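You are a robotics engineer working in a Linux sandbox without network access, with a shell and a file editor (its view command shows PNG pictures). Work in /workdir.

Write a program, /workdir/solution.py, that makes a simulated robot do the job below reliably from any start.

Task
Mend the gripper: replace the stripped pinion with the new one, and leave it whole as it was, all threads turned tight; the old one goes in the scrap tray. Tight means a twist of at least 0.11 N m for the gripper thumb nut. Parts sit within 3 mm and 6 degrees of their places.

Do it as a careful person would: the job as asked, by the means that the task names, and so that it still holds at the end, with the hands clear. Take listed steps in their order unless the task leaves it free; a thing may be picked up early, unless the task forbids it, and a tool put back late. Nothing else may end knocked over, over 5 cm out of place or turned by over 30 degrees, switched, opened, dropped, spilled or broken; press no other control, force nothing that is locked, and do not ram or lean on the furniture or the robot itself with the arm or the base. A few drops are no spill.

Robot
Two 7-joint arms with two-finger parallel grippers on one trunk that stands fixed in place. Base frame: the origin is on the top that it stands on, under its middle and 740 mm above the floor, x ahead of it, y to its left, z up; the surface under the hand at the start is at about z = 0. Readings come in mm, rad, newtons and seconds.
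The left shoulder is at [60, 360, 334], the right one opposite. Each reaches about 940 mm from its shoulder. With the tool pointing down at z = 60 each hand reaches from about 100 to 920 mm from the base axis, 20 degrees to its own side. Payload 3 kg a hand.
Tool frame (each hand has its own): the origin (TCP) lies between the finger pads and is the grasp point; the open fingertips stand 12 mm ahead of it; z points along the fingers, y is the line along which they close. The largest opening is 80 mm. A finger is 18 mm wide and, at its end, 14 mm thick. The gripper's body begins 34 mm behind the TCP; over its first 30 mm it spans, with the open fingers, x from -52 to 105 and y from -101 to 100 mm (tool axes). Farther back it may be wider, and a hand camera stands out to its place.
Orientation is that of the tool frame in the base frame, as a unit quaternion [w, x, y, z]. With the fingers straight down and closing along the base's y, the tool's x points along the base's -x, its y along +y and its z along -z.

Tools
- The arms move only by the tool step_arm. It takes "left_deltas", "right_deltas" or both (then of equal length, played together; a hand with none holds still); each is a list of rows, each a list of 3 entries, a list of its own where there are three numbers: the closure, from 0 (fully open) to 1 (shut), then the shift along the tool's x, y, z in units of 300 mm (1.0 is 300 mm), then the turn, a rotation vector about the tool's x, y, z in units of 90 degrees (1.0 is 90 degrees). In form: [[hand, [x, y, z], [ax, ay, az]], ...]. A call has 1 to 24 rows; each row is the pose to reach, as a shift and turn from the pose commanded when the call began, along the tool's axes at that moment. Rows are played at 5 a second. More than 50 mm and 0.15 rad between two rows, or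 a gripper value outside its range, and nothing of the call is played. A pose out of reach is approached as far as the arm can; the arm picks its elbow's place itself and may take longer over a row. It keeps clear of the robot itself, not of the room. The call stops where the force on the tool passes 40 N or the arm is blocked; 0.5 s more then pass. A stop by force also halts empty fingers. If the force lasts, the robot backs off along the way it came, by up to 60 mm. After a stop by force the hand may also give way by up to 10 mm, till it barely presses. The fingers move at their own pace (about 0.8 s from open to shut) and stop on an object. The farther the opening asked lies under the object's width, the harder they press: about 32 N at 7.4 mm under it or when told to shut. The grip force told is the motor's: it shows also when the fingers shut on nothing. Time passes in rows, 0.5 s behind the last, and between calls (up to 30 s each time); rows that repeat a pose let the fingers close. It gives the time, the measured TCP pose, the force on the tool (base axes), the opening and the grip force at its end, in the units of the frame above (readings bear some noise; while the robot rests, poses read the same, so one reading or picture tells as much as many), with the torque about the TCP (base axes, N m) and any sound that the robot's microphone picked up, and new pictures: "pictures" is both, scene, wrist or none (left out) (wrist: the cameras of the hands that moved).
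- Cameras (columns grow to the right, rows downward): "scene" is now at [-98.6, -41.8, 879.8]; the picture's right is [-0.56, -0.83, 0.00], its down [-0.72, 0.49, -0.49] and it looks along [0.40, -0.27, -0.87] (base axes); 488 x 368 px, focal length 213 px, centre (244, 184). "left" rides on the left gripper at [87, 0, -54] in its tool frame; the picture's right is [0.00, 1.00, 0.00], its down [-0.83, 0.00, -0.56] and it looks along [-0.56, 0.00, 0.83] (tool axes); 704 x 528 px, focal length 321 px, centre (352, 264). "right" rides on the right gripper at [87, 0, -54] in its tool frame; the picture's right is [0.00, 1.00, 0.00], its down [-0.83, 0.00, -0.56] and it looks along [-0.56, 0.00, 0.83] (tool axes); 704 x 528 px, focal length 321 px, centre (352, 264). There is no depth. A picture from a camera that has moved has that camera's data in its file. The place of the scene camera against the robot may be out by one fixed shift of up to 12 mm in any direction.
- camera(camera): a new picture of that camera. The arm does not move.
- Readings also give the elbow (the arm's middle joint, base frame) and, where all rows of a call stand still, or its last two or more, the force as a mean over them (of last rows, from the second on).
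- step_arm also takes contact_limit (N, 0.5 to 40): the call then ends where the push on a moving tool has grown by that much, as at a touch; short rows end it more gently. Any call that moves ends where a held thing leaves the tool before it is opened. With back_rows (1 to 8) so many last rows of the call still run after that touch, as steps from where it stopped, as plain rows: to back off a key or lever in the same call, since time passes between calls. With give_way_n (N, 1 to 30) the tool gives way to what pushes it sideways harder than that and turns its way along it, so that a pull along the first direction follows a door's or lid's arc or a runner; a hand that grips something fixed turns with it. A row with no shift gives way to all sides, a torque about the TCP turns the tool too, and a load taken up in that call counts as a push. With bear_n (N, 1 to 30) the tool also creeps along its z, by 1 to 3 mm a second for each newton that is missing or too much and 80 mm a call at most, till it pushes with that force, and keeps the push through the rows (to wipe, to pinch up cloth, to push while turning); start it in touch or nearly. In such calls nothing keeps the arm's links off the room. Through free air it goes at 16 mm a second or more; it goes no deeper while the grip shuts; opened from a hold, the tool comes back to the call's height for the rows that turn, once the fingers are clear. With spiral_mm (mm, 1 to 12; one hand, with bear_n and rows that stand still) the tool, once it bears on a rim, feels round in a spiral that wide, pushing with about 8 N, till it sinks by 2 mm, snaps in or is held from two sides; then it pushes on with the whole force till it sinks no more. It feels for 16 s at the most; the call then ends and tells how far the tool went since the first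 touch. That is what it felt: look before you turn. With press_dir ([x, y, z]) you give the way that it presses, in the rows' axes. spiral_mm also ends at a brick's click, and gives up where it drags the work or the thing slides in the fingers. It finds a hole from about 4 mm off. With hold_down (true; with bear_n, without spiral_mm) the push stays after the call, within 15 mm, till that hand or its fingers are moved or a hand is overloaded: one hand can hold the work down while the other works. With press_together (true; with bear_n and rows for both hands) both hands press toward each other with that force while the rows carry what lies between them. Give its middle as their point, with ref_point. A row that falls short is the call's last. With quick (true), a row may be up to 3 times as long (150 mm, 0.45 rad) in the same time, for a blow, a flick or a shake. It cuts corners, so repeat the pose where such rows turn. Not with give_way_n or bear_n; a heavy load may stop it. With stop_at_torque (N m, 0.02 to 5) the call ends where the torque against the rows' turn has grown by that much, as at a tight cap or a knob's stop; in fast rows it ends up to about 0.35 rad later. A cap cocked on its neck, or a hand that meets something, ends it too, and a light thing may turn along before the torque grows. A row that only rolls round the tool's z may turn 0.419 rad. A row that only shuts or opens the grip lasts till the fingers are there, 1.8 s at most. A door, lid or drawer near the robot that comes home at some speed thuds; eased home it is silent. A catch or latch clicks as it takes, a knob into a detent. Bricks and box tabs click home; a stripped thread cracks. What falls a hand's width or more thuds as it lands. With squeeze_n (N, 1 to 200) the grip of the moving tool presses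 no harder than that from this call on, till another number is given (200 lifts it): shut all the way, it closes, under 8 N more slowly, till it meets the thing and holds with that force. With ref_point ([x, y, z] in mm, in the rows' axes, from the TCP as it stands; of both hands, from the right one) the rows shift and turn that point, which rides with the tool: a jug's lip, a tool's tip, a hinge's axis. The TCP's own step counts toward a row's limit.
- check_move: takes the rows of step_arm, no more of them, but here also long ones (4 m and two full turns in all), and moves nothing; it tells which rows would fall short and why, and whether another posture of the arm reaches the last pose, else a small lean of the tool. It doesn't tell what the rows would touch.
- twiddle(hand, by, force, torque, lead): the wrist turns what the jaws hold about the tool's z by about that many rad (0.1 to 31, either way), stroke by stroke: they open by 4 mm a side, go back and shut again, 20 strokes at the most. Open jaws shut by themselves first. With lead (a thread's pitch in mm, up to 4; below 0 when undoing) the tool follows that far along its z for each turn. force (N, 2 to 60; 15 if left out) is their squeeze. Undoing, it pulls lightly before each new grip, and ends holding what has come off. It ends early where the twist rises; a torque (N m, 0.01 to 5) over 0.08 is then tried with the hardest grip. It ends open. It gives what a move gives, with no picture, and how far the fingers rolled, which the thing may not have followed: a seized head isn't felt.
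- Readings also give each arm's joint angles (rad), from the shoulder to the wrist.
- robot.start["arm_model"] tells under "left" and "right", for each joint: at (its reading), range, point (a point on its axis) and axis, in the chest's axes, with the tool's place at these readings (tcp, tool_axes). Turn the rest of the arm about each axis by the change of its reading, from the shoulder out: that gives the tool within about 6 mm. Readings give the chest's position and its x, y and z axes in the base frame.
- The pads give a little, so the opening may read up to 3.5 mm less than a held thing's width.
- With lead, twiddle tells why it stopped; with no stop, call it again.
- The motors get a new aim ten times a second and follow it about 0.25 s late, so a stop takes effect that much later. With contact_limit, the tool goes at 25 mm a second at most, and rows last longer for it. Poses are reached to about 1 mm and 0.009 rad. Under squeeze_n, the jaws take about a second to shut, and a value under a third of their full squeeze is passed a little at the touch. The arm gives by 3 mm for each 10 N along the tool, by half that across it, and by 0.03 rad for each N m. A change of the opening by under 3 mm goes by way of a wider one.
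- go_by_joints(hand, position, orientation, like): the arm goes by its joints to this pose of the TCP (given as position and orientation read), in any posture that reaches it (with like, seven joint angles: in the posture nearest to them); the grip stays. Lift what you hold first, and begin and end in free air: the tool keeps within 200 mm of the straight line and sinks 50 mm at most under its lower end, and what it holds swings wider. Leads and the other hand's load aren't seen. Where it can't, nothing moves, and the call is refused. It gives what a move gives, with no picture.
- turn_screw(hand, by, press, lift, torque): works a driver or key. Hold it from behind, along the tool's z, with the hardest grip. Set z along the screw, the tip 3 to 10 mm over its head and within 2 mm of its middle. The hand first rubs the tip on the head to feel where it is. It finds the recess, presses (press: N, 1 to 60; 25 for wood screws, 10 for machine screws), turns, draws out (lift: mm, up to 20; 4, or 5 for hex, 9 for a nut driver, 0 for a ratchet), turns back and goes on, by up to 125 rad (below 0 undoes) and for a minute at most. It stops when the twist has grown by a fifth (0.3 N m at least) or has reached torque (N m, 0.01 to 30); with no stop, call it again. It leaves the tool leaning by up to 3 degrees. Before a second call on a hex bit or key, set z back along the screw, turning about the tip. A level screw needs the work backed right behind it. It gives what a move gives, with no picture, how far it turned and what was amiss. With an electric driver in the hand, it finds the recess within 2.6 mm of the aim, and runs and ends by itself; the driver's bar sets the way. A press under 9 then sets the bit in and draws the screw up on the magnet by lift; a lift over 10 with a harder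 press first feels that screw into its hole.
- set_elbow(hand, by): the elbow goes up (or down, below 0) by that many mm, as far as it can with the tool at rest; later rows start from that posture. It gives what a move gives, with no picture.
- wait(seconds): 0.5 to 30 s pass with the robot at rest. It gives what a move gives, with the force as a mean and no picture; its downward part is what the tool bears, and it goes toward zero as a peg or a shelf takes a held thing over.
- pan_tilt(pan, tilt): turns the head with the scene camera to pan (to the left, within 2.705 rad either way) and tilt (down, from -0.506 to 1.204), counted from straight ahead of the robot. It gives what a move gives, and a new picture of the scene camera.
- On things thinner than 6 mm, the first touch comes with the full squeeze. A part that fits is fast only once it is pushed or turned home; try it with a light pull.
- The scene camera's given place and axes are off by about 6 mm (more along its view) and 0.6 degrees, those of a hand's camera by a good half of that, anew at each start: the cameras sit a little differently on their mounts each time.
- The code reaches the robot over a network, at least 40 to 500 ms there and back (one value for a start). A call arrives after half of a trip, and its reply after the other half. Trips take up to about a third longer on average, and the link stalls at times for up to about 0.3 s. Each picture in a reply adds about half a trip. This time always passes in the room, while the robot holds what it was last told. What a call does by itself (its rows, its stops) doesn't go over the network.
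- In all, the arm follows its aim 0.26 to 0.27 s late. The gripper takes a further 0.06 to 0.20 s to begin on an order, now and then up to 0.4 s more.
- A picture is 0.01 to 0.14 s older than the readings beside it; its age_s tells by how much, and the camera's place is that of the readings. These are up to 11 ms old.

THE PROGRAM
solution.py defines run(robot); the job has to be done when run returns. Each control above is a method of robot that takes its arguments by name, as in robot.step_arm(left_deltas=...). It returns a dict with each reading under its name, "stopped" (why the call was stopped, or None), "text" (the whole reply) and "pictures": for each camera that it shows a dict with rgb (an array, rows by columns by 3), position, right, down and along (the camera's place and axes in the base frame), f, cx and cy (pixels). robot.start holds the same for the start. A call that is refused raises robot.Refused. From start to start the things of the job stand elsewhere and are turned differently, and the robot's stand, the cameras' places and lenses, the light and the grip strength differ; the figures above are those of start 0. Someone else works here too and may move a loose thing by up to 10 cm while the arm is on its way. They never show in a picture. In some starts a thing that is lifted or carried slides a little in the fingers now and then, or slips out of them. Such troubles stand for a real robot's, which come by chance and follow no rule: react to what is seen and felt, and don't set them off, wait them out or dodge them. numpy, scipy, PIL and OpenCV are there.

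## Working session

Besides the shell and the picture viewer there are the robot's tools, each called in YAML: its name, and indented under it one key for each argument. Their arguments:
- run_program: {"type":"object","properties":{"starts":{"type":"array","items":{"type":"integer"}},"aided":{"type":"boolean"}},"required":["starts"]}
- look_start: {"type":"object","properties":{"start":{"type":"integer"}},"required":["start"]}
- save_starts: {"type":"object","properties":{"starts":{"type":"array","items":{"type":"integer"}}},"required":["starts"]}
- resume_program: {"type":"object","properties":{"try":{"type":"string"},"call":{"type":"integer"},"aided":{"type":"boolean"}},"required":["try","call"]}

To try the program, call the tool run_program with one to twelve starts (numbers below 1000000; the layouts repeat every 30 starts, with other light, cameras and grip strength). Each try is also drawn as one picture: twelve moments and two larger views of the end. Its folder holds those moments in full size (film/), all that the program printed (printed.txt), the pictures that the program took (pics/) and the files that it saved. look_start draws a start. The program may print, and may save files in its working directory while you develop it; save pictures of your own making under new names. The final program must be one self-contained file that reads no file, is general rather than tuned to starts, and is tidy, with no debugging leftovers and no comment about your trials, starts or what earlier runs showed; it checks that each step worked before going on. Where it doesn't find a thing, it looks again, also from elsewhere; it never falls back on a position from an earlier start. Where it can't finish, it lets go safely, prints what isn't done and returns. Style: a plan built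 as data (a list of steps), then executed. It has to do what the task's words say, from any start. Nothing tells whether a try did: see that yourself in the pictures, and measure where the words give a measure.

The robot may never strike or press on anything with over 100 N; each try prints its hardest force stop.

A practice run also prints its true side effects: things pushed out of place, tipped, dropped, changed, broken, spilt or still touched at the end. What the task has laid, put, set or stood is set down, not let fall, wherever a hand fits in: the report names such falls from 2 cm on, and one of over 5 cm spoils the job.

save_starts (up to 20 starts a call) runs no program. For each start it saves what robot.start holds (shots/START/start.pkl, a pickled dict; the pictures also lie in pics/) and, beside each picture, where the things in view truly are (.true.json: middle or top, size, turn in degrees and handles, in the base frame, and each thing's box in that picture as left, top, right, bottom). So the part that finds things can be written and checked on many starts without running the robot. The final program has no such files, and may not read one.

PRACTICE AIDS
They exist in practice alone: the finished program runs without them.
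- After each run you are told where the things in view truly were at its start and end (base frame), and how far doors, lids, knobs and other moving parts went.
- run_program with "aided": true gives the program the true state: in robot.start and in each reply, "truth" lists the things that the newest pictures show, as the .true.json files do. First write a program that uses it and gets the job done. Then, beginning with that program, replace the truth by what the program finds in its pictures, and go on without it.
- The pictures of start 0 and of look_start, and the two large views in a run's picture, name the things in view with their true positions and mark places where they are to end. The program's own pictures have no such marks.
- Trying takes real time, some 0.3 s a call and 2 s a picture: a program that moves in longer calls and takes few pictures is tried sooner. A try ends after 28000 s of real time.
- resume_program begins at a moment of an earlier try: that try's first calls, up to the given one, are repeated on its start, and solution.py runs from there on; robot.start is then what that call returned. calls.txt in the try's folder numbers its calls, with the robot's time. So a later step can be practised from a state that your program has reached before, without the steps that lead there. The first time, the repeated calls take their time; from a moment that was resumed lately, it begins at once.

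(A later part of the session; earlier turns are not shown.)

```bash
cd /workdir/dev; sed -n 1,470p src/d_job.py
```

```text
# ---------------------------------------------------------------- The job

LEAD = 1.0                              # the studs' pitch
TIGHT_TOP, LOOSE_TOP = 71.0, 77.0       # the top of a nut that is screwed home, and of one that lies on its thread
JAW_TOP, SPREAD = 94.0, 12.0            # the jaws' height, and how far each can be slid outward
PITCH_RADIUS = 15.0                     # the pinion's
HOVER = 135.0                           # the empty hand looks at the housing from this height
OVER_STUDS, OVER_BENCH = 79.0, 36.0     # a load is carried no higher than it needs to be
SNUG, TIGHT = 0.09, (0.18, 0.15, 0.13)  # N m; the later ones serve where the fingers slip before the first


@dataclass(eq=False)
class Thing:
    name: str
    shape: Shape
    pose: np.ndarray = None
    known: bool = False         # its pose has been measured from close by

    def turns(self):
        """The turns about its own axis that leave it as it is."""
        return [flat(0, 0, 0, yaw) for yaw in np.arange(0, 6.28, self.shape.period or PI / 12)]

    def move_to(self, pose):
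        """Of the poses that look like this one, take the one nearest to its last."""
        equals = [pose @ turn for turn in self.turns()]
        self.pose = min(equals, key=lambda other: norm(rotvec(inv(self.pose) @ other)))


@dataclass
class Section:
    """Where a part can be held if it lies awkwardly."""
    width: float
    middles: list
    slant: float = PI           # how far the fingers may slant from its axis
    rolls: tuple = (0,)         # how the line along which they close may be turned about its length
    asides: tuple = (0,)        # how far off their middle they may take it


@dataclass(eq=False)
class Part(Thing):
    grip: tuple = None          # where the tool takes it, in its own frame
    width: float = 0            # between the fingers that hold it
    opening: float = 0          # of the fingers that come for it
    seat: np.ndarray = None     # its pose in the housing, as it is put in
    lead_in: float = 0          # how far above its seat it can first meet the housing
    twist: float = 0            # how far it is turned to and fro when it catches on its way in
    play: tuple = None          # how far it may shift and turn in the fingers
    sections: list = None       # where else it can be held
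    fitted: bool = True         # it sits in the housing
    handle: np.ndarray = None   # the tool's pose in its frame when it was lifted out

    def as_before(self, pose):
        """The tool's pose that holds it, at this pose, the way it was lifted out."""
        return None if self.handle is None else pose @ self.handle


def thumb_nut(name, y):
    return Part(name, NUT, grip=(0, 0, 16), width=23, opening=31, seat=flat(0, y, 61), lead_in=6,
                play=(0.5, 0, 3, 0, 0, 0), sections=[Section(23, [(0, 0, 10.5)], asides=(0, 5, -5))])


def pinion(name, shape, fitted):
    hub, gear = Section(15, [(0, 0, 17)], slant=0.55), Section(30, [(0, 0, 5.2)], asides=(0, 5, -5))
    return Part(name, shape, grip=(0, 0, 26.5), width=15, opening=27, seat=flat(0, 0, 36), lead_in=20, twist=0.17,
                play=(0.5, 0, 3, 0, 0, 0), sections=[hub, gear], fitted=fitted)


def bearing_bridge():
    middles = [(x, 0, 4) for x in range(-40, 41, 4)]
    by_edges = Section(27, middles, slant=0.8, rolls=(0, 0.25, -0.25))
    by_faces = Section(8, middles[::2], slant=0.8, rolls=(1.57, 1.3, 1.84, -1.57, -1.3, -1.84))
    return Part('bearing bridge', BRIDGE, grip=(27, 0, 15.5), width=27, opening=35, seat=flat(0, 0, 47, PI / 2),
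                lead_in=20, twist=0.025, play=(3, 0, 3, 0, 0.1, 0), sections=[by_edges, by_faces])


def area(half_x, half_y, z, x=0.0, y=0.0):
    """Points that cover a level oblong."""
    xs, ys = np.meshgrid(*(np.linspace(-half, half, int(half / 4) + 2) for half in (half_x, half_y)))
    return ring(np.c_[xs.ravel() + x, ys.ravel() + y], z)


TRAY_FLOOR = 4.0
HOUSING_TOPS = np.vstack([area(70, 31, 47), area(12, 50, 47), *(ring(circle(3)[::4] + (0, y), 67) for y in (40, -40))])
JAW_TOPS = np.vstack([area(5, 9, JAW_TOP, 40.5), area(7.5, 17, 53, 44.5, -8.5)])
TRAY_TOPS = np.vstack([along_edges(sides(ring(oblong(60, 45), 24)), 6)[0], area(55, 40, TRAY_FLOOR)])


class Job:
    """What is known of the things, and the steps of the plan. A step that raises Fault may be run again."""

    def __init__(self, robot):
        self.hands = [Hand(robot, 'left'), Hand(robot, 'right')]
        self.hand = self.worker = self.handiest = None
        self.housing, self.tray = Thing('gripper housing', HOUSING), Thing('scrap tray', TRAY)
        self.nuts = [thumb_nut('first thumb nut', 40), thumb_nut('second thumb nut', -40)]
        self.bridge = bearing_bridge()
        self.old, self.new = pinion('stripped pinion', OLD_PINION, True), pinion('new pinion', NEW_PINION, False)
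        self.parts = [*self.nuts, self.bridge, self.old, self.new]
        self.jaws = [Part('jaw', JAW, grip=(41, 0, 91), width=18, opening=32, seat=flat(0, 0, 0, yaw)) for yaw in (0, PI)]
        self.places = np.zeros(2)       # how far out the jaws stand
        self.bench = self.home = self.jaw_homes = None
        self.bad_spots, self.bad_grips = [], []

    # ---- Getting about

    def loose(self):
        return [part for part in self.parts if not part.fitted and part is not self.hand.load]

    def obstacles(self, without=()):
        """The tops of what stands on the bench. Fitted parts count as a piece of the housing."""
        fitted = [carry(part.seat, part.shape.points[::5]) for part in self.parts if part.fitted]
        jaws = [carry(jaw.seat, JAW_TOPS + (place, 0, 0)) for jaw, place in zip(self.jaws, self.places)]
        tops = [(self.housing, np.vstack([HOUSING_TOPS, *jaws, *fitted])), (self.tray, TRAY_TOPS),
                *((part, part.shape.points[::5]) for part in self.loose())]
        return np.vstack([self.bench.tops] + [carry(thing.pose, top) for thing, top in tops if thing not in without])

    def outlets(self, pose):
        """The ways to set out from a pose: where to go first, and the lowest pose from which to travel on.

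        A load leaves the housing along the lane between the jaws. A cramped arm moves out into the open.
        """
        hand, housing = self.hand, self.housing.pose
        outlets = [(other, other) for other in (pose, *hand.eased(pose))]
        if hand.load:
            x, y, _ = carry(inv(housing) @ pose @ hand.hold, hand.load.shape.middle)
            for end in np.array([-1, 1]) * (62 + max(hand.load.shape.radius, 30)) if abs(x) < 30 and abs(y) < 70 else ():
                gate = frame((end - y) * housing[:3, 1]) @ pose
                outlets.append((gate, raised(gate, OVER_BENCH - hand.lowest(gate))))
        return outlets

    def way(self, goal, opening, then=()):
        """A clear path to the goal, low and short, from which the arm can go on to `then`; None if there is none."""
        hand, tops = self.hand, self.obstacles()
        pace, opening = (28, hand.held) if hand.load else (40, max(opening, hand.opening))

        def leg(a, b):
            return [] if np.allclose(a, b) else hand.line(a, b, pace) + [b]

        def clear(poses):
            return all(hand.clearance(pose, opening, tops) >= 10 for pose in poses)

        def peril(path):
            """A load should be neither long on its way nor high up."""
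            return sum(max(hand.lowest(pose), 20) ** 2 if hand.load else 1 for pose in path)

        paths = []
        for (first, out), (last, back) in product(self.outlets(hand.aim), self.outlets(goal)):
            if clear(leg(hand.aim, first) + leg(last, goal)):
                for height in (0, 60, 70, 80, 95, 115, HOVER, 180, 240, 320, 400):
                    start, end = (raised(pose, max(0, height - pose[2, 3])) for pose in (out, back))
                    if clear([start, *hand.line(start, end, pace / 2)]):
                        stops = [hand.aim, first, start, end, last, goal]
                        paths.append(sum(map(leg, stops, stops[1:]), [])[:-1] or [goal])
                        break
        return next((path for path in sorted(paths, key=peril)[:5] if hand.reaches([*path, *then])), None)

    def travel(self, goal, opening=None):
        path = self.way(goal, opening or self.hand.opening)
        if path is None:
            raise Fault('the arm finds no way')
        self.hand.follow(path, opening)
        self.hand.raise_elbow()

    def hover(self, goal):
        """The pose from which the tool goes straight down to the goal."""
        hand = self.hand
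        if not hand.load:
            return drawn_back(goal, HOVER - goal[2, 3] if goal[2, 3] > 55 else 50)
        level = OVER_STUDS if hand.lowest(goal) > 25 and apart(goal @ hand.hold, self.housing.pose) < 90 else OVER_BENCH
        return raised(goal, max(level - hand.lowest(goal), 0))

    def choose(self, goals, opening, without=(), like=None, margin=4, cost=lambda goal: 0):
        """The easiest of the tool poses that is clear of obstacles and within reach; None if there is none."""
        hand, tops = self.hand, self.obstacles(without)
        like = hand.yaw(hand.aim if like is None else like)
        options, failed = [], []
        for goal in goals:
            lean = tilt(goal @ pointing((0, 0, 0), 0))
            twist = abs(hand.yaw(goal) - hand.easy_yaw(goal[:3, 3]))
            stretch = hand.polar(drawn_back(goal, 170)[:3, 3])[0]
            if lean < 0.8 and twist < 2.65 and 230 < stretch < 795 and (room := hand.clearance(goal, opening, tops)) >= margin:
                options.append((8 * abs(hand.yaw(goal) - like) + 10 * max(twist - 1.8, 0) + 80 * lean + cost(goal)
                                + 0.6 * max(290 - stretch, stretch - 760, 0) - min(room, 22), goal))
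        for _, goal in sorted(options, key=lambda option: option[0]):
            if len(failed) < 24 and not any(alike(goal, other, 30, 0.2) for other in failed):
                if self.way(self.hover(goal), opening, then=[raised(goal, -13 if hand.load else -8)]):
                    return goal
                failed.append(goal)
        return None

    def retreat(self):
        """Bring the hand high over the bench, and let the arm unwind there."""
        hand = self.hand
        for goal in (hand.rest, *(raised(hand.aim, max(height - hand.aim[2, 3], 0)) for height in (350, 280, 220))):
            if path := self.way(goal, hand.opening):
                hand.follow(path)
                break
        else:
            if hand.aim[2, 3] < 65 or hand.clearance(hand.aim, hand.opening, self.obstacles()) < 20:
                raise Fault('the arm finds no way up')
        hand.unwind()

    def use(self, hand):
        """Make this the hand that works, with the other one swung out of its way."""
        if hand is not self.hand:
            if self.hand is not None:
                if self.hand.load:
                    self.put_down(hand)
                self.retreat()
            idle = self.hands[hand is self.hands[0]]
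            idle.go(pointing(idle.point(700, idle.outward * 2.1, 430), idle.outward * 2.1))
            self.hand = hand
            hand.go(hand.rest)
        if hand.swivel() > 1.3 and not hand.load:
            self.retreat()
        if not hand.calibrated:
            self.calibrate()

    # ---- Finding things

    def look_at(self, point, above, turn=0.0):
        """A view from about `above` mm over the point, with the hand turned from its bearing; None if out of reach."""
        hand, tops = self.hand, self.obstacles()
        opening = hand.opening if hand.load else Hand.OPEN
        distance, bearing, z = hand.polar(point)
        for back, widest in ((0, PI), (70, 1.1), (150, 0.9)):
            x, y, _ = hand.point(np.clip(distance - back, 300, 760), np.clip(bearing, -widest, widest), 0)
            height = z + above + norm(point[:2] - (x, y))
            goals = (pointing((x, y, min(height + higher, 400)), bearing + turn + slant)
                     for higher, slant in product((0, 50, 110, 190, 280), (0, 0.35, -0.35)))
            for goal in islice((goal for goal in goals if hand.clearance(goal, opening, tops) >= 12), 3):
                if path := self.way(goal, opening):
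                    hand.follow(path, opening)
                    return hand.look()
        return None

    def views_of(self, point, stands):
        """What views of the point can be had from the stands, given by height and turn."""
        return list(filter(None, (self.look_at(point, *stand) for stand in stands)))

    def track(self, thing, view):
        """Measure a thing that is thought to stand near its known pose. Tells whether the view bears it out."""
        if view is None:
            return False
        shape, pose = thing.shape, thing.pose
        matches = [fit([view], shape, pose, ON_LEVEL if shape.period else (10, 10, 0, 0, 0, 0), NEAR)]
        for _, rough in view.sightings(shape)[:2]:
            if apart(rough, pose) < (130 if thing in (self.housing, self.tray) else 25):
                turn = wrap(heading(rough) - heading(pose), shape.period) if shape.period else 0
                start = flat(*rough[:2, 3], pose[2, 3], turn) @ frame(-pose[:3, 3]) @ pose
                matches.append(fit([view], shape, start, ON_LEVEL if shape.period else (10, 10, 0, 0, 0, 0),
                                   WIDE if shape.radius > 40 else NEAR))
        match = best(matches)
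        if match.good:
            thing.move_to(match.pose)
        return match.good

    def search(self, thing):
        """Rough poses of what could be the thing, seen from more and more places round where it last was."""
        last, tried = thing.pose, []
        for x, y, above, turn in ((0, 0, 170, 0), (0, 0, 300, 1), (0, 0, 300, -1), (-120, 0, 380, 0),
                                  (0, 260, 380, 0), (0, -260, 380, 0), (130, 0, 380, 0)):
            view = self.look_at(np.r_[last[:2, 3] + (x, y), 0], above, turn)
            seen = [s for s in view.sightings(thing.shape) if apart(s[1], last) < 450 and self.bench.holds(s[1])] if view else []
            for _, rough in sorted(seen, key=lambda s: apart(s[1], last) / 600 - s[0])[:2]:
                if all(apart(rough, other) > 40 for other in tried):
                    tried.append(rough)
                    yield rough

    def find(self, thing):
        """Look for a thing till it is found and measured."""
        last, thing.known = thing.pose, False
        if isinstance(thing, Part):
            if any(self.examine(thing, rough[:3, 3]) for rough in chain([last], self.search(thing))):
                return
            if thing is self.old and self.examine(thing, self.housing.pose[:3, 3], OLD_PINION_AMONG_RACKS):
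                return
        else:
            for rough in self.search(thing):
                thing.pose = flat(*rough[:3, 3], heading(last) + wrap(heading(rough) - heading(last), PI))
                if self.track(thing, self.look_at(rough[:3, 3], 170)):
                    return
                thing.pose = last
        raise Fault(f'the {thing.name} is not to be found')

    def locate(self, part):
        """Find a loose part unless its pose is known, with the other hand's camera if need be."""
        if not (part.known or part.fitted or part is self.hand.load):
            try:
                self.find(part)
            except Fault:
                self.use(self.other_hand())
                self.find(part)

    def examine(self, part, point, looks=None):
        """Look from several sides for a loose part near the point, and measure how it lies. Tells whether it is there."""
        shape, views, point = looks or part.shape, [], point * (1, 1, 0)
        taken = [carry(self.housing.pose @ other.seat if other.fitted else other.pose, shape.middle)
                 for other in self.parts if other.shape is shape and other is not part]
        for turns in ((0, 1.1, -1.1), (-2.3 * self.hand.outward,)):
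            views += self.views_of(point, [(100, turn) for turn in turns])
            if len(views) > 1 and (match := recognise(views, shape, point, taken)):
                break
        else:
            return False
        pose = match.pose
        if apart(pose, frame(point)) > 50:
            return self.examine(part, pose[:3, 3])
        if apart(pose, self.housing.pose) < 130:
            any(self.track(self.housing, view) for view in views)
        if tilt(pose) < 0.1 and abs(pose[2, 3]) < 2.5:
            pose = fit(views, shape, flat(*pose[:2, 3], 0, heading(pose)), ON_LEVEL).pose
        offset = inv(self.housing.pose @ part.seat) @ pose
        part.fitted = (norm(offset[:2, 3]) < 2.5 and offset[2, 3] < 2.5 and tilt(offset) < 0.1
                       and (part is not self.bridge or abs(wrap(heading(offset), PI)) < 0.06))
        part.move_to(pose)
        part.known = True
        return True

    def approach(self, thing, goals, opening=None, **options):
        """Hover over the best of the tool poses that `goals` gives for the thing, and look once more.

        Gives that pose, set right by what was seen, and the view; None if no pose is within reach.
        """
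        confirmed = False
        for _ in range(4):
            before = thing.pose
            goal = self.choose(goals(), opening or self.hand.held, **options)
            if goal is None and self.hand.swivel() > 0.7 and not self.hand.load:
                self.retreat()
                goal = self.choose(goals(), opening, **options)
            if goal is None:
                return None, None
            self.travel(self.hover(goal), opening)
            view = self.hand.look()
            if not (self.track(thing, view) or confirmed):
                self.find(thing)
                confirmed = apart(before, thing.pose) < 3
            elif alike(before, thing.pose, 10, 0.3):
                return thing.pose @ inv(before) @ goal, view
        raise Fault(f'the {thing.name} does not stay in its place')

    def approach_housing(self, goals, opening=None, **options):
        goal, view = self.approach(self.housing, goals, opening, without=[self.housing], **options)
        if goal is None:
            self.worker = self.hand if self.hand.load else self.other_hand()
            raise Fault('the hand cannot reach into the housing')
        return goal, view

    # ---- Handling parts

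    def descend(self, goal, last=32):
        """Bring the open fingers down round a part, feeling their way for the last stretch."""
        hand = self.hand
        near = drawn_back(goal, last)
        hand.go(near, pace=25)
        hand.settle(near)
        if hand.go(hand.aim @ inv(near) @ goal, pace=5, contact_limit=5):
            raise Fault('the fingers met something on their way down')
        hand.settle(goal)

    def grasp(self, part, pose, goal, width=None):
        self.descend(goal, 42 if part.fitted else 32)
        self.hand.close_on(part, width)
        self.lift(part, pose)

    def lift(self, part, pose):
        """Raise the part that the fingers have closed on; off the housing, with a feel for whether it catches."""
        hand = self.hand
        hand.load, hand.hold = part, inv(hand.pose) @ pose
        # The fingers have squared the part up and centred it.
        _, side, axis = hand.hold[:3, :3].T
        across = max(side, axis, key=lambda way: abs(way[1])) if part is self.bridge else np.eye(3)[1] - axis[1] * axis
        hand.hold = frame(turn=np.cross(across, (0, np.sign(across[1]), 0))) @ hand.hold
        hand.hold[1, 3] -= carry(hand.hold, part.shape.middle)[1]
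        start, housing = hand.aim, self.housing.pose
        if apart(start, housing) < 100:
            x, _, z = carry(inv(housing) @ pose, part.shape.middle)
            from_under_jaw = frame(-4 * np.sign(x) * (10 < abs(x) < 42 and z > 35) * housing[:3, 0])
            steps = [raised(from_under_jaw @ start, height) for height in (8, part.lead_in + 4)]
            if hand.follow(hand.line(start, steps[0], 4) + hand.line(*steps, 4), contact_limit=2.5):
                hand.go(start, pace=3, contact_limit=5)
                self.let_go()
                raise Fault(f'the {part.name} does not come out')
        if part.fitted:
            part.fitted, part.handle = False, inv(hand.hold)
        self.rise()

    def rise(self):
        self.hand.go(self.hover(self.hand.aim), pace=15)

    def let_go(self):
        hand = self.hand
        part, hand.load = hand.load, None
        part.pose = hand.pose @ hand.hold
        hand.follow([hand.aim] * 2, max(part.opening, hand.held + 8))
        self.rise()

    def check_hold(self, view):
        """See how the load sits in the fingers; it may have slid."""
        hand = self.hand
        match = fit([view], hand.load.shape, hand.pose @ hand.hold, hand.load.play, axes=hand.pose)
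        if match.quality > 0.7 * hand.load.shape.fair:
            hand.hold = inv(hand.pose) @ match.pose

    def between_jaws(self, part, goals):
        """Leave out the tool poses whose fingers would meet the jaws."""
        return [goal for goal in goals if part not in (self.old, self.new)
                or abs(wrap(heading(goal) - heading(self.housing.pose), PI)) < 0.7]

    def take_out(self, part):
        def goals():
            return self.between_jaws(part, [self.housing.pose @ part.seat @ turn @ pointing(part.grip, 0)
                                            for turn in part.turns()])

        goal, _ = self.approach_housing(goals, part.opening)
        self.grasp(part, self.housing.pose @ part.seat, goal)

    def pick_up(self, part):
        """Pick up a loose part, by its usual grip if it stands free and upright. Tells whether the hand reaches it."""
        def untried(goals):
            return [goal for goal in goals if not any(alike(goal, bad, 8, 0.3) for bad in self.bad_grips)]

        def usual():
            return untried(part.pose @ turn @ pointing(part.grip, 0, pitch)
                           for turn in part.turns() for pitch in (0, 0.25, -0.25) if tilt(part.pose) < 0.1)

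        def awkward():
            tools = [part.pose @ turn @ frame(turn=(roll, 0, 0)) @ pointing((0, 0, 0), 0, pitch) @ flat(0, 0, 0, skew)
                     for turn, roll, skew in product(part.turns(), section.rolls, skews)
                     for pitch in np.arange(-21, 21) * 0.15 if abs(pitch) <= section.slant]
            offsets = [(aside, 0, -depth) for aside in section.asides for depth in ((10,) if aside else (9, 11.5, 13.5))]
            return untried(frame(part.pose[:3, :3] @ middle) @ tool @ frame(offset) for tool in tools
                           if tool[2, 2] < -0.69 for middle in section.middles for offset in offsets)

        def insecurity(goal):
            depth = norm(carry(part.pose, section.middles) - goal[:3, 3], axis=1).min()
            slant = tilt(inv(part.pose) @ goal @ pointing((0, 0, 0), 0))
            return 5 * depth + 190 * abs(slant - abs(section.rolls[0]))

        if part is self.hand.load:
            return True
        self.locate(part)
        width = part.width
        goal, _ = self.approach(part, usual, part.opening + 4, without=[part], like=part.as_before(part.pose))
        for skews, section in product(((0,), (0.4, -0.4)), part.sections):
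            if goal is None:
                width = section.width
                opening = 1.15 * width + 7 + 22 * max(skews)
                goal, _ = self.approach(part, awkward, opening, without=[part], margin=1.5, cost=insecurity)
        if goal is not None:
            self.bad_grips.append(goal)
            part.known = False
            self.grasp(part, part.pose, goal, width)
            self.bad_grips.clear()
        return goal is not None

    def held_square(self):
        """Tells whether the load is held by its usual grip."""
        hand = self.hand
        return any(alike(inv(hand.hold), turn @ pointing(hand.load.grip, 0), 3, 0.05) for turn in hand.load.turns())

    def lower(self, goal):
        """Lower the load till it touches, and let go of it if that is at about the level expected."""
        hand = self.hand
        touched = (hand.go(raised(goal, 10), pace=5, contact_limit=4)
                   or hand.go(raised(goal, -12), pace=2.5, contact_limit=2.5))
        if not touched or hand.pose[2, 3] > goal[2, 3] + (8 if self.held_square() else 16):
            hand.go(self.hover(goal), pace=15)
```

```bash
cd /workdir/dev; sed -n 471,930p src/d_job.py
```

```text
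            raise Fault(f'the {hand.load.name} did not come to rest')
        self.let_go()

    def spots(self, part, receiver):
        """Bare places for a part, the handiest first."""
        cells, room = self.bench.cells[::3, ::3].reshape(-1, 3), self.bench.room[::3, ::3].ravel()
        need = max(part.shape.radius + 12, 42)

        def distance(point):
            return norm(cells[:, :2] - point[:2], axis=1)

        free = (room >= need) & (cells[:, 0] > 140)
        for pose, radius in [(self.housing.pose, 100), (self.tray.pose, 80), *((pose, 10) for pose in self.bad_spots),
                             *((other.pose, other.shape.radius + 15) for other in self.loose())]:
            free &= distance(pose[:, 3]) >= radius + need
        cost = distance(self.housing.pose[:, 3]) + 0.5 * distance(self.hand.aim[:, 3]) + 2 * np.maximum(80 - room, 0)
        for hand in self.hands:
            cost += 10 * np.maximum(340 - distance(hand.shoulder), 0)
            cost += (10 if hand in (self.hand, receiver) else 1) * np.maximum(distance(hand.shoulder) - 720, 0)
        for _ in range(12):
            if free.any():
                spot = cells[np.where(free, cost, np.inf).argmin()]
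                free &= distance(spot) > 35
                yield flat(*spot)

    def put_down(self, receiver=None):
        """Stand the load on a bare place of the bench, as nearly upright as the hand can lean."""
        hand, part = self.hand, self.hand.load
        length, _, axis = hand.hold[:3, :3].T
        upright = np.arctan(length[2] / length[0]) if part is self.bridge else np.arctan2(axis[0], -axis[2])
        pitches = dict.fromkeys(np.clip(upright, -0.45 * share, 0.75 * share) for share in (1, 0.7, 0))
        for pitch, spot in product(pitches, self.spots(part, receiver or self.worker)):
            goal = self.choose([hand.standing(spot, yaw, pitch) for yaw in np.arange(16) * PI / 8], hand.held + 12, margin=15)
            if goal is not None:
                self.travel(self.hover(goal))
                self.check_hold(hand.look())
                self.bad_spots.append(spot)
                self.lower(hand.standing(spot, heading(goal), pitch))
                self.bad_spots.pop()
                part.known = False
                if abs(axis[1]) > 0.7:
                    self.topple(part)
                elif tilt(part.pose) < 0.06:
                    part.pose = flat(*part.pose[:2, 3], 0, heading(part.pose))
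                    part.known = self.track(part, hand.look())
                return
        raise Fault(f'there is no room for the {part.name}')

    def topple(self, part):
        """Tip over a part that has just been stood on its edge, with a fingertip at its top."""
        x, y, z = carry(part.pose, part.shape.middle)
        beside = pointing((x, y, 2 * z + 5), heading(self.hand.aim))
        for pose in (raised(beside, 25), beside, beside @ frame((0, 36, 0))):
            self.hand.go(pose, 50, pace=5, contact_limit=5)
        self.rise()

    def other_hand(self):
        return self.hands[self.hand is self.hands[0]]

    def seize(self, part):
        """Pick up a loose part with the hand that is at work, or else with the other one."""
        if not self.pick_up(part):
            self.use(self.other_hand())
            if not self.pick_up(part):
                if apart(part.pose, self.housing.pose) < 85:
                    part.known = False
                    self.make_room()
                raise Fault(f'the {part.name} cannot be picked up')

    def fetch(self, part):
        """Get a loose part into the working hand, held square. The other hand may have to bring it."""
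        for _ in range(6):
            self.seize(part)
            if self.held_square() and tilt(part.pose) < 0.01 and self.hand is self.worker:
                return
            if tilt(part.pose) < 0.01:
                self.bad_spots.append(part.pose)
            self.put_down()
            self.use(self.worker)
        raise Fault(f'the {part.name} cannot be stood upright')

    def put_in(self, part):
        """Lower the held part onto its seat, feeling round for it if it does not go in at once."""
        hand = self.hand

        def upright(turn):
            seat = self.housing.pose @ part.seat @ turn
            tool = pointing((0, 0, 0), heading(seat @ inv(hand.hold)))
            return frame(seat[:3, 3] - carry(tool, hand.hold[:3, 3])) @ tool

        def short():
            return (hand.pose @ hand.hold)[2, 3] - part.seat[2, 3]

        for width in (1.0, 1.6, 2.4):
            goal, view = self.approach_housing(lambda: self.between_jaws(part, map(upright, part.turns())),
                                               like=part.as_before(self.housing.pose @ part.seat))
            self.check_hold(view)
            if tilt(hand.hold @ pointing((0, 0, 0), 0)) > 0.07:
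                raise Fault(f'the {part.name} has tipped in the fingers')
            goal = min(map(upright, part.turns()), key=lambda tool: norm(rotvec(inv(goal) @ tool)))
            above = raised(goal, part.lead_in + 5)
            hand.go(above, pace=15)
            hand.settle(above)
            hand.go(raised(hand.aim, -part.lead_in - 9), pace=2.5, contact_limit=3)
            for _ in range(3):
                if short() > 2:
                    hand.rub(goal, width, part.twist * np.sqrt(width))
            if short() <= 3.2:
                self.let_go()
                part.fitted = True
                return
            hand.go(raised(hand.aim, above[2, 3] - hand.aim[2, 3]), pace=3)
            hand.go(self.hover(goal), pace=15)
        raise Fault(f'the {part.name} does not go onto its seat')

    def check_seat(self, part, view):
        """How high the view shows the part over its seat; None if it does not show it there."""
        seat = self.housing.pose @ part.seat
        freedom = (0.3, 0.3, 6, 0, 0, 0.1 if part.shape.period else 0)
        match = best([fit([view], part.shape, raised(seat, dz), freedom) for dz in (-4, 2)])
        return match.pose[2, 3] - seat[2, 3] if match.good else None

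    def housing_views(self):
        """Views from over the housing's middle: along the bridge, and then at more and more of a slant to it."""
        def goals():
            return [self.housing.pose @ pointing((0, 0, HOVER), yaw + side) for yaw in slants for side in (PI / 2, -PI / 2)]

        for slants in ((0, 0.3, -0.3), (0.5,), (-0.5,), (0.9, -0.9), (1.5,)):
            goal, view = self.approach(self.housing, goals, Hand.OPEN, without=[self.housing])
            if goal is not None:
                yield view

    # ---- Jaws

    def jaw_places(self):
        """How far out each jaw stands on its track."""
        places = [None, None]
        for view in self.housing_views():
            for k, jaw in enumerate(self.jaws):
                track = self.housing.pose @ jaw.seat
                match = best([fit([view], JAW, track @ frame((x, 0, 0)), (3, 0.5, 0, 0, 0, 0), NEAR[1:], track)
                              for x in (0, -3, 3, -6, 6, -10, 10, 14)])
                if match.good and places[k] is None:
                    jaw.pose, places[k] = match.pose, (inv(track) @ match.pose)[0, 3]
            if None not in places:
                self.places = np.array(places)
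                return self.places
        raise Fault('the jaws are not to be made out')

    def shift_jaw(self, k, by, twist=0.0):
        """Slide a jaw outward by so much; with it, turn the housing by the twist. Tells whether the hand reaches it."""
        hand, jaw = self.hand, self.jaws[k]

        def goals():
            return [self.housing.pose @ jaw.seat @ frame((self.places[k], 0, 0)) @ pointing(jaw.grip, yaw, pitch)
                    for yaw in (0, PI) for pitch in (0, 0.2, -0.2)]

        goal, _ = self.approach(self.housing, goals, jaw.opening, without=[self.housing])
        if goal is None:
            return False
        self.descend(goal, 20)
        hand.close_on(jaw)
        track = self.housing.pose @ jaw.seat
        moves = [track @ flat(0, 0, 0, t * twist) @ frame((t * by, 0, 0)) @ inv(track) for t in np.arange(1, 9) / 8]
        end = moves[-1] @ hand.pose
        hand.follow([move @ hand.aim for move in moves])
        hand.settle(end)
        self.housing.pose = self.housing.pose @ flat(0, 0, 0, twist)
        hand.go(opening=jaw.opening)
        self.rise()
        return True

    def make_room(self):
        """Slide the jaws apart, to get at a part between them; or back, if they are apart already."""
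        self.use(self.worker)
        aim = SPREAD if self.jaw_places().mean() < SPREAD / 2 else 0
        for k in (0, 1):
            if abs(aim - self.places[k]) > 3 and self.shift_jaw(k, aim - self.places[k]):
                self.jaw_places()

    # ---- Thumb nuts

    def at_nut(self, nut):
        """Bring the open fingers round a nut on its stud. Gives the strokes that turn it."""
        hand = self.hand

        def tool(yaw, top=TIGHT_TOP):
            return pointing((*(self.housing.pose @ nut.seat)[:2, 3], top + 2), yaw)

        def grid():
            return hand.easy_yaw(tool(0)[:3, 3]) + np.arange(-12, 13) * 0.2

        _, view = self.approach_housing(lambda: [tool(yaw) for yaw in grid()], nut.opening)
        height = self.check_seat(nut, view)
        if height is None or height > 3:
            nut.fitted, nut.known, nut.pose = False, False, flat(*tool(0)[:2, 3], 0)
            raise Fault(f'the {nut.name} is not on its stud')
        top = np.clip(LOOSE_TOP + height, TIGHT_TOP, LOOSE_TOP)

        yaws, tops, now = grid(), self.obstacles([self.housing]), hand.yaw(hand.aim)
        clear = [hand.clearance(tool(yaw), nut.opening, tops) >= 12 for yaw in yaws]
        within_reach = cache(lambda k: hand.reaches(hand.line(hand.aim, raised(tool(yaws[k]), 60)) + [raised(tool(yaws[k]), -8)]))
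        spans = [range(k, k + n + 1) for n in (16, 12, 9, 7, 5, 4, 3) for k in range(len(yaws) - n)]
        for span in sorted(spans, key=lambda span: (-len(span), abs(yaws[span].mean() - now))):
            if all(clear[k] for k in span) and all(within_reach(k) for k in [span[0], span[-1], *span[1:-1]]):
                goal = tool(yaws[span].mean(), top)
                self.travel(self.hover(goal))
                self.descend(goal)
                return Strokes(hand, nut, top, yaws[span[0]], yaws[span[-1]])
        self.worker = self.other_hand()
        raise Fault(f'there is no room to turn the {nut.name}')

    def break_loose(self, strokes):
        """Start a nut with a short stroke, and see that the housing has not turned along."""
        before = heading(self.housing.pose)
        strokes.stroke(0.45, 0.08)
        if self.track(self.housing, self.hand.look()) and wrap(heading(self.housing.pose) - before) > 0.3:
            strokes.stroke(-0.45, 0.08)
            raise Fault(f'the {strokes.nut.name} does not come loose')

    def unscrew(self, nut):
        """Undo a nut and lift it off."""
        strokes = self.at_nut(nut)
        self.break_loose(strokes)
        for turns in ((LOOSE_TOP - strokes.top) / LEAD + 0.5, 1, 1):
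            strokes.wind(turns, 0.4)
            if strokes.is_free():
                tool = self.hand.pose
                self.lift(nut, tool @ inv(pointing((0, 0, nut.grip[2] + 2), heading(tool) - heading(self.housing.pose))))
                return
        raise Fault(f'the {nut.name} does not come off')

    # ---- Steps of the plan

    def survey(self):
        """Find the housing, the tray and the new pinion from above, and map the bench."""
        things = [self.housing, self.tray, self.new]
        for hand in self.hands:
            hand.go(raised(hand.aim, max(400 - hand.aim[2, 3], 0)), Hand.OPEN)
        views = []
        for shift, yaw in ((0, 0), (-110, 0.4), (110, -0.4)):
            for hand in self.hands:
                for pitch in (0, 0.4):
                    place = (300 + abs(shift) / 3, (240 + shift) * hand.outward, 400)
                    hand.go(pointing(place, 0, pitch) @ flat(0, 0, 0, yaw))
                    views.append(hand.look())
            for thing in things:
                centre = flat(300, 0, 0) if self.housing.pose is None else self.housing.pose
                seen = [sighting for view in views for sighting in view.sightings(thing.shape)]
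                thing.pose = max(seen, key=lambda s: s[0] - apart(s[1], centre) / 2000, default=(0, None))[1]
            if all(thing.pose is not None for thing in things):
                break
        else:
            raise Fault('not in sight: ' + ', '.join(thing.name for thing in things if thing.pose is None))
        self.bench = Bench(views, self.housing.pose)

        def handiness(hand):
            housing, *others = (hand.polar(thing.pose[:3, 3])[0] for thing in things)
            return -max(abs(housing - 565), 155), sum(200 < distance < 790 for distance in others), -abs(housing - 540)

        self.worker = self.handiest = max(self.hands, key=handiness)

    def calibrate(self):
        """Measure the housing from several sides, and with it how the camera sits on the hand."""
        hand, housing = self.hand, self.housing
        if not self.track(housing, self.look_at(housing.pose[:3, 3], 210)):
            self.find(housing)
        views = [hand.look(), *self.views_of(housing.pose[:3, 3], ((190, -1.2), (HOVER, -1.2), (HOVER, 0), (HOVER, 1.2)))]
        match = fit(views, HOUSING, housing.pose, ON_LEVEL, (20, 10, 5, 3, 2, 2), calibrate=True)
        if len(views) < 3 or match.quality < HOUSING.fair + 0.1:
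            raise Fault('the views of the housing do not agree')
        housing.pose, hand.mount, hand.calibrated = match.pose, match.mount, True

    def note_state(self):
        """Note how the gripper stands, so that it can be left so."""
        self.use(self.worker)
        self.jaw_homes = self.jaw_places()
        self.home = self.housing.pose

    def restore(self, slack=1.2):
        """Bring the jaws back to their places and the housing to its heading, if the work has shifted them."""
        self.use(self.worker)
        for rounds_left in range(4, -1, -1):
            shifts = self.jaw_homes - self.jaw_places()
            twist = wrap(heading(self.home) - heading(self.housing.pose))
            if abs(shifts).max() < slack + (not rounds_left) and abs(twist) < (0.2 if rounds_left else 0.4):
                self.new.seat = flat(0, 0, self.new.seat[2, 3], self.places.mean() / PITCH_RADIUS)
                return
            twist = np.clip(twist, -0.4, 0.4) * (abs(twist) > 0.1)
            for k in np.argsort(-abs(shifts)):
                if not rounds_left or self.shift_jaw(k, shifts[k], twist):
                    break
        self.worker = self.other_hand()
        raise Fault('the jaws do not come to their places')

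    def remove(self, part):
        """Get a part off the housing and onto the bench."""
        self.locate(part)
        if part.fitted:
            self.use(self.worker)
            (self.unscrew if part in self.nuts else self.take_out)(part)
            self.put_down()
            self.locate(part)
        if part is self.hand.load or apart(part.pose, self.housing.pose) < 105:
            self.seize(part)
            self.put_down()
            self.locate(part)

    def in_tray(self, part):
        """Look whether the part lies in the tray."""
        view = self.look_at(self.tray.pose[:3, 3], 130)
        if not self.track(self.tray, view):
            self.find(self.tray)
            view = self.hand.look()
        floor = view.draw([carry(self.tray.pose, prism(oblong(50, 35), TRAY_FLOOR, 12))], fine=1) > 0
        return (floor & (view.colours[part.shape.colour] > 0)).sum() > 0.35 * view.cover(part.shape, self.tray.pose).sum()

    def scrap(self, part):
        """Take the part out and set it down in the tray; the other hand takes over if that is too far."""
        def goals():
            return [self.hand.standing(self.tray.pose @ flat(x, 0, TRAY_FLOOR), heading(self.tray.pose) + yaw, pitch)
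                    for x in (0, 18, -18) for yaw in np.arange(12) * PI / 6 for pitch in (0, 0.25, -0.25)]

        if not (part.fitted or part.known) and apart(part.pose, self.tray.pose) < 150 and self.in_tray(part):
            return
        for _ in range(3):
            self.locate(part)
            if part.fitted:
                self.use(self.worker)
                self.take_out(part)
            else:
                self.seize(part)
            goal, _ = self.approach(self.tray, goals, without=[self.tray])
            if goal is not None:
                self.lower(goal)
                part.known = False
                if self.in_tray(part):
                    return
                raise Fault(f'the {part.name} is not in the tray')
            self.use(self.other_hand())
        raise Fault(f'the {part.name} cannot be brought to the tray')

    def install(self, part):
        """Put a loose part on its seat in the housing."""
        self.locate(part)
        self.use(self.worker)
        if not part.fitted:
            self.fetch(part)
            self.put_in(part)
        if part not in self.nuts and not any(view.share(part.shape, self.housing.pose @ part.seat) > 0.4
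                                             for view in self.housing_views()):
            part.fitted = part.known = False
            raise Fault(f'the {part.name} is not on its seat')

    def mesh(self, pinion):
        """Line up the jaws and put the pinion between their racks."""
        self.remove(pinion)
        self.restore()
        self.install(pinion)
        if np.ptp(self.jaw_homes - self.jaw_places()) > 4.5:
            raise Fault('the jaws are a tooth out')

    def run_down(self, nut):
        """Screw a nut on till it is snug."""
        self.install(nut)
        snug = self.at_nut(nut).draw_up()
        self.rise()
        if not snug:
            raise Fault(f'the {nut.name} does not draw up')

    def tighten(self, nut):
        """Give a snug nut its twist, in strokes so short that the housing cannot be spun round."""
        self.install(nut)
        strokes = self.at_nut(nut)
        for twist in TIGHT:
            if strokes.top < TIGHT_TOP + 1.2 and strokes.stroke(-0.4, 0.08, stop_at_torque=twist):
                self.rise()
                return
            strokes.draw_up()
        raise Fault(f'the {nut.name} does not come tight')

    def inspect(self):
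        unsure = self.nuts
        for view in self.housing_views():
            heights = [self.check_seat(nut, view) for nut in unsure]
            unsure = [nut for nut, height in zip(unsure, heights) if height is None or LOOSE_TOP + height > TIGHT_TOP + 1.5]
            if not unsure:
                return
        raise Fault(f'the {unsure[0].name} is not screwed home')

    def recover(self):
        """After a fault: empty the hand without dropping anything, and bring it into free air.

        A hand that has stood in for the handier one gives the work back.
        """
        hand = self.hand
        if hand is None:
            return
        if hand is self.worker:
            self.worker = self.handiest
        if not hand.load:
            hand.go(opening=max(hand.opening, min(hand.width + 8, Hand.OPEN)))
        height = self.hover(hand.aim)[2, 3] if hand.load else HOVER if apart(hand.aim, self.housing.pose) < 150 else 70
        if hand.aim[2, 3] < height - 1:
            ways = [hand.line(hand.aim, raised(hand.aim, height - hand.aim[2, 3]) @ frame(turn=lean), 15)
                    for lean in np.vstack([np.zeros(3), 0.2 * np.eye(3), -0.2 * np.eye(3)])]
            hand.follow(next(filter(hand.reaches, ways), ways[0]))
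        if hand.load:
            if hand.swivel() > 1.3:
                self.retreat()
            self.put_down()
        self.retreat()


ATTEMPTS = 7


def make_plan(job):
    first, second = job.nuts
    return [('find the things on the bench', job.survey),
            ('note how the gripper stands', job.note_state),
            ('take off the first thumb nut', job.remove, first),
            ('take off the second thumb nut', job.remove, second),
            ('keep the jaws clear of the bridge', job.restore, 2.5),
            ('take off the bearing bridge', job.remove, job.bridge),
            ('put the stripped pinion in the scrap tray', job.scrap, job.old),
            ('put in the new pinion', job.mesh, job.new),
            ('put on the bearing bridge', job.install, job.bridge),
            ('screw on the first thumb nut', job.run_down, first),
            ('screw on the second thumb nut', job.run_down, second),
            ('tighten the first thumb nut', job.tighten, first),
            ('tighten the second thumb nut', job.tighten, second),
            ('leave the jaws as they were', job.restore),
            ('check the mended gripper', job.inspect),
            ('take the hands away', job.retreat)]


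def attempt(title, action, *arguments):
    """Tells whether the action went through. Whatever the trouble, the program lives on to free the hand."""
    try:
        action(*arguments)
    except Exception as trouble:
        print(f'Could not {title}: {trouble}')
        return False
    return True


def run(robot):
    job = Job(robot)
    plan = make_plan(job)
    for number, step in enumerate(plan):
        for _ in range(ATTEMPTS):
            if attempt(*step):
                break
            any(attempt('free the hand', job.recover) for _ in range(3))
        else:
            print('Not done:', '; '.join(title for title, *_ in plan[number:]))
            return
    print('The gripper is mended, and the stripped pinion is in the scrap tray.')
```

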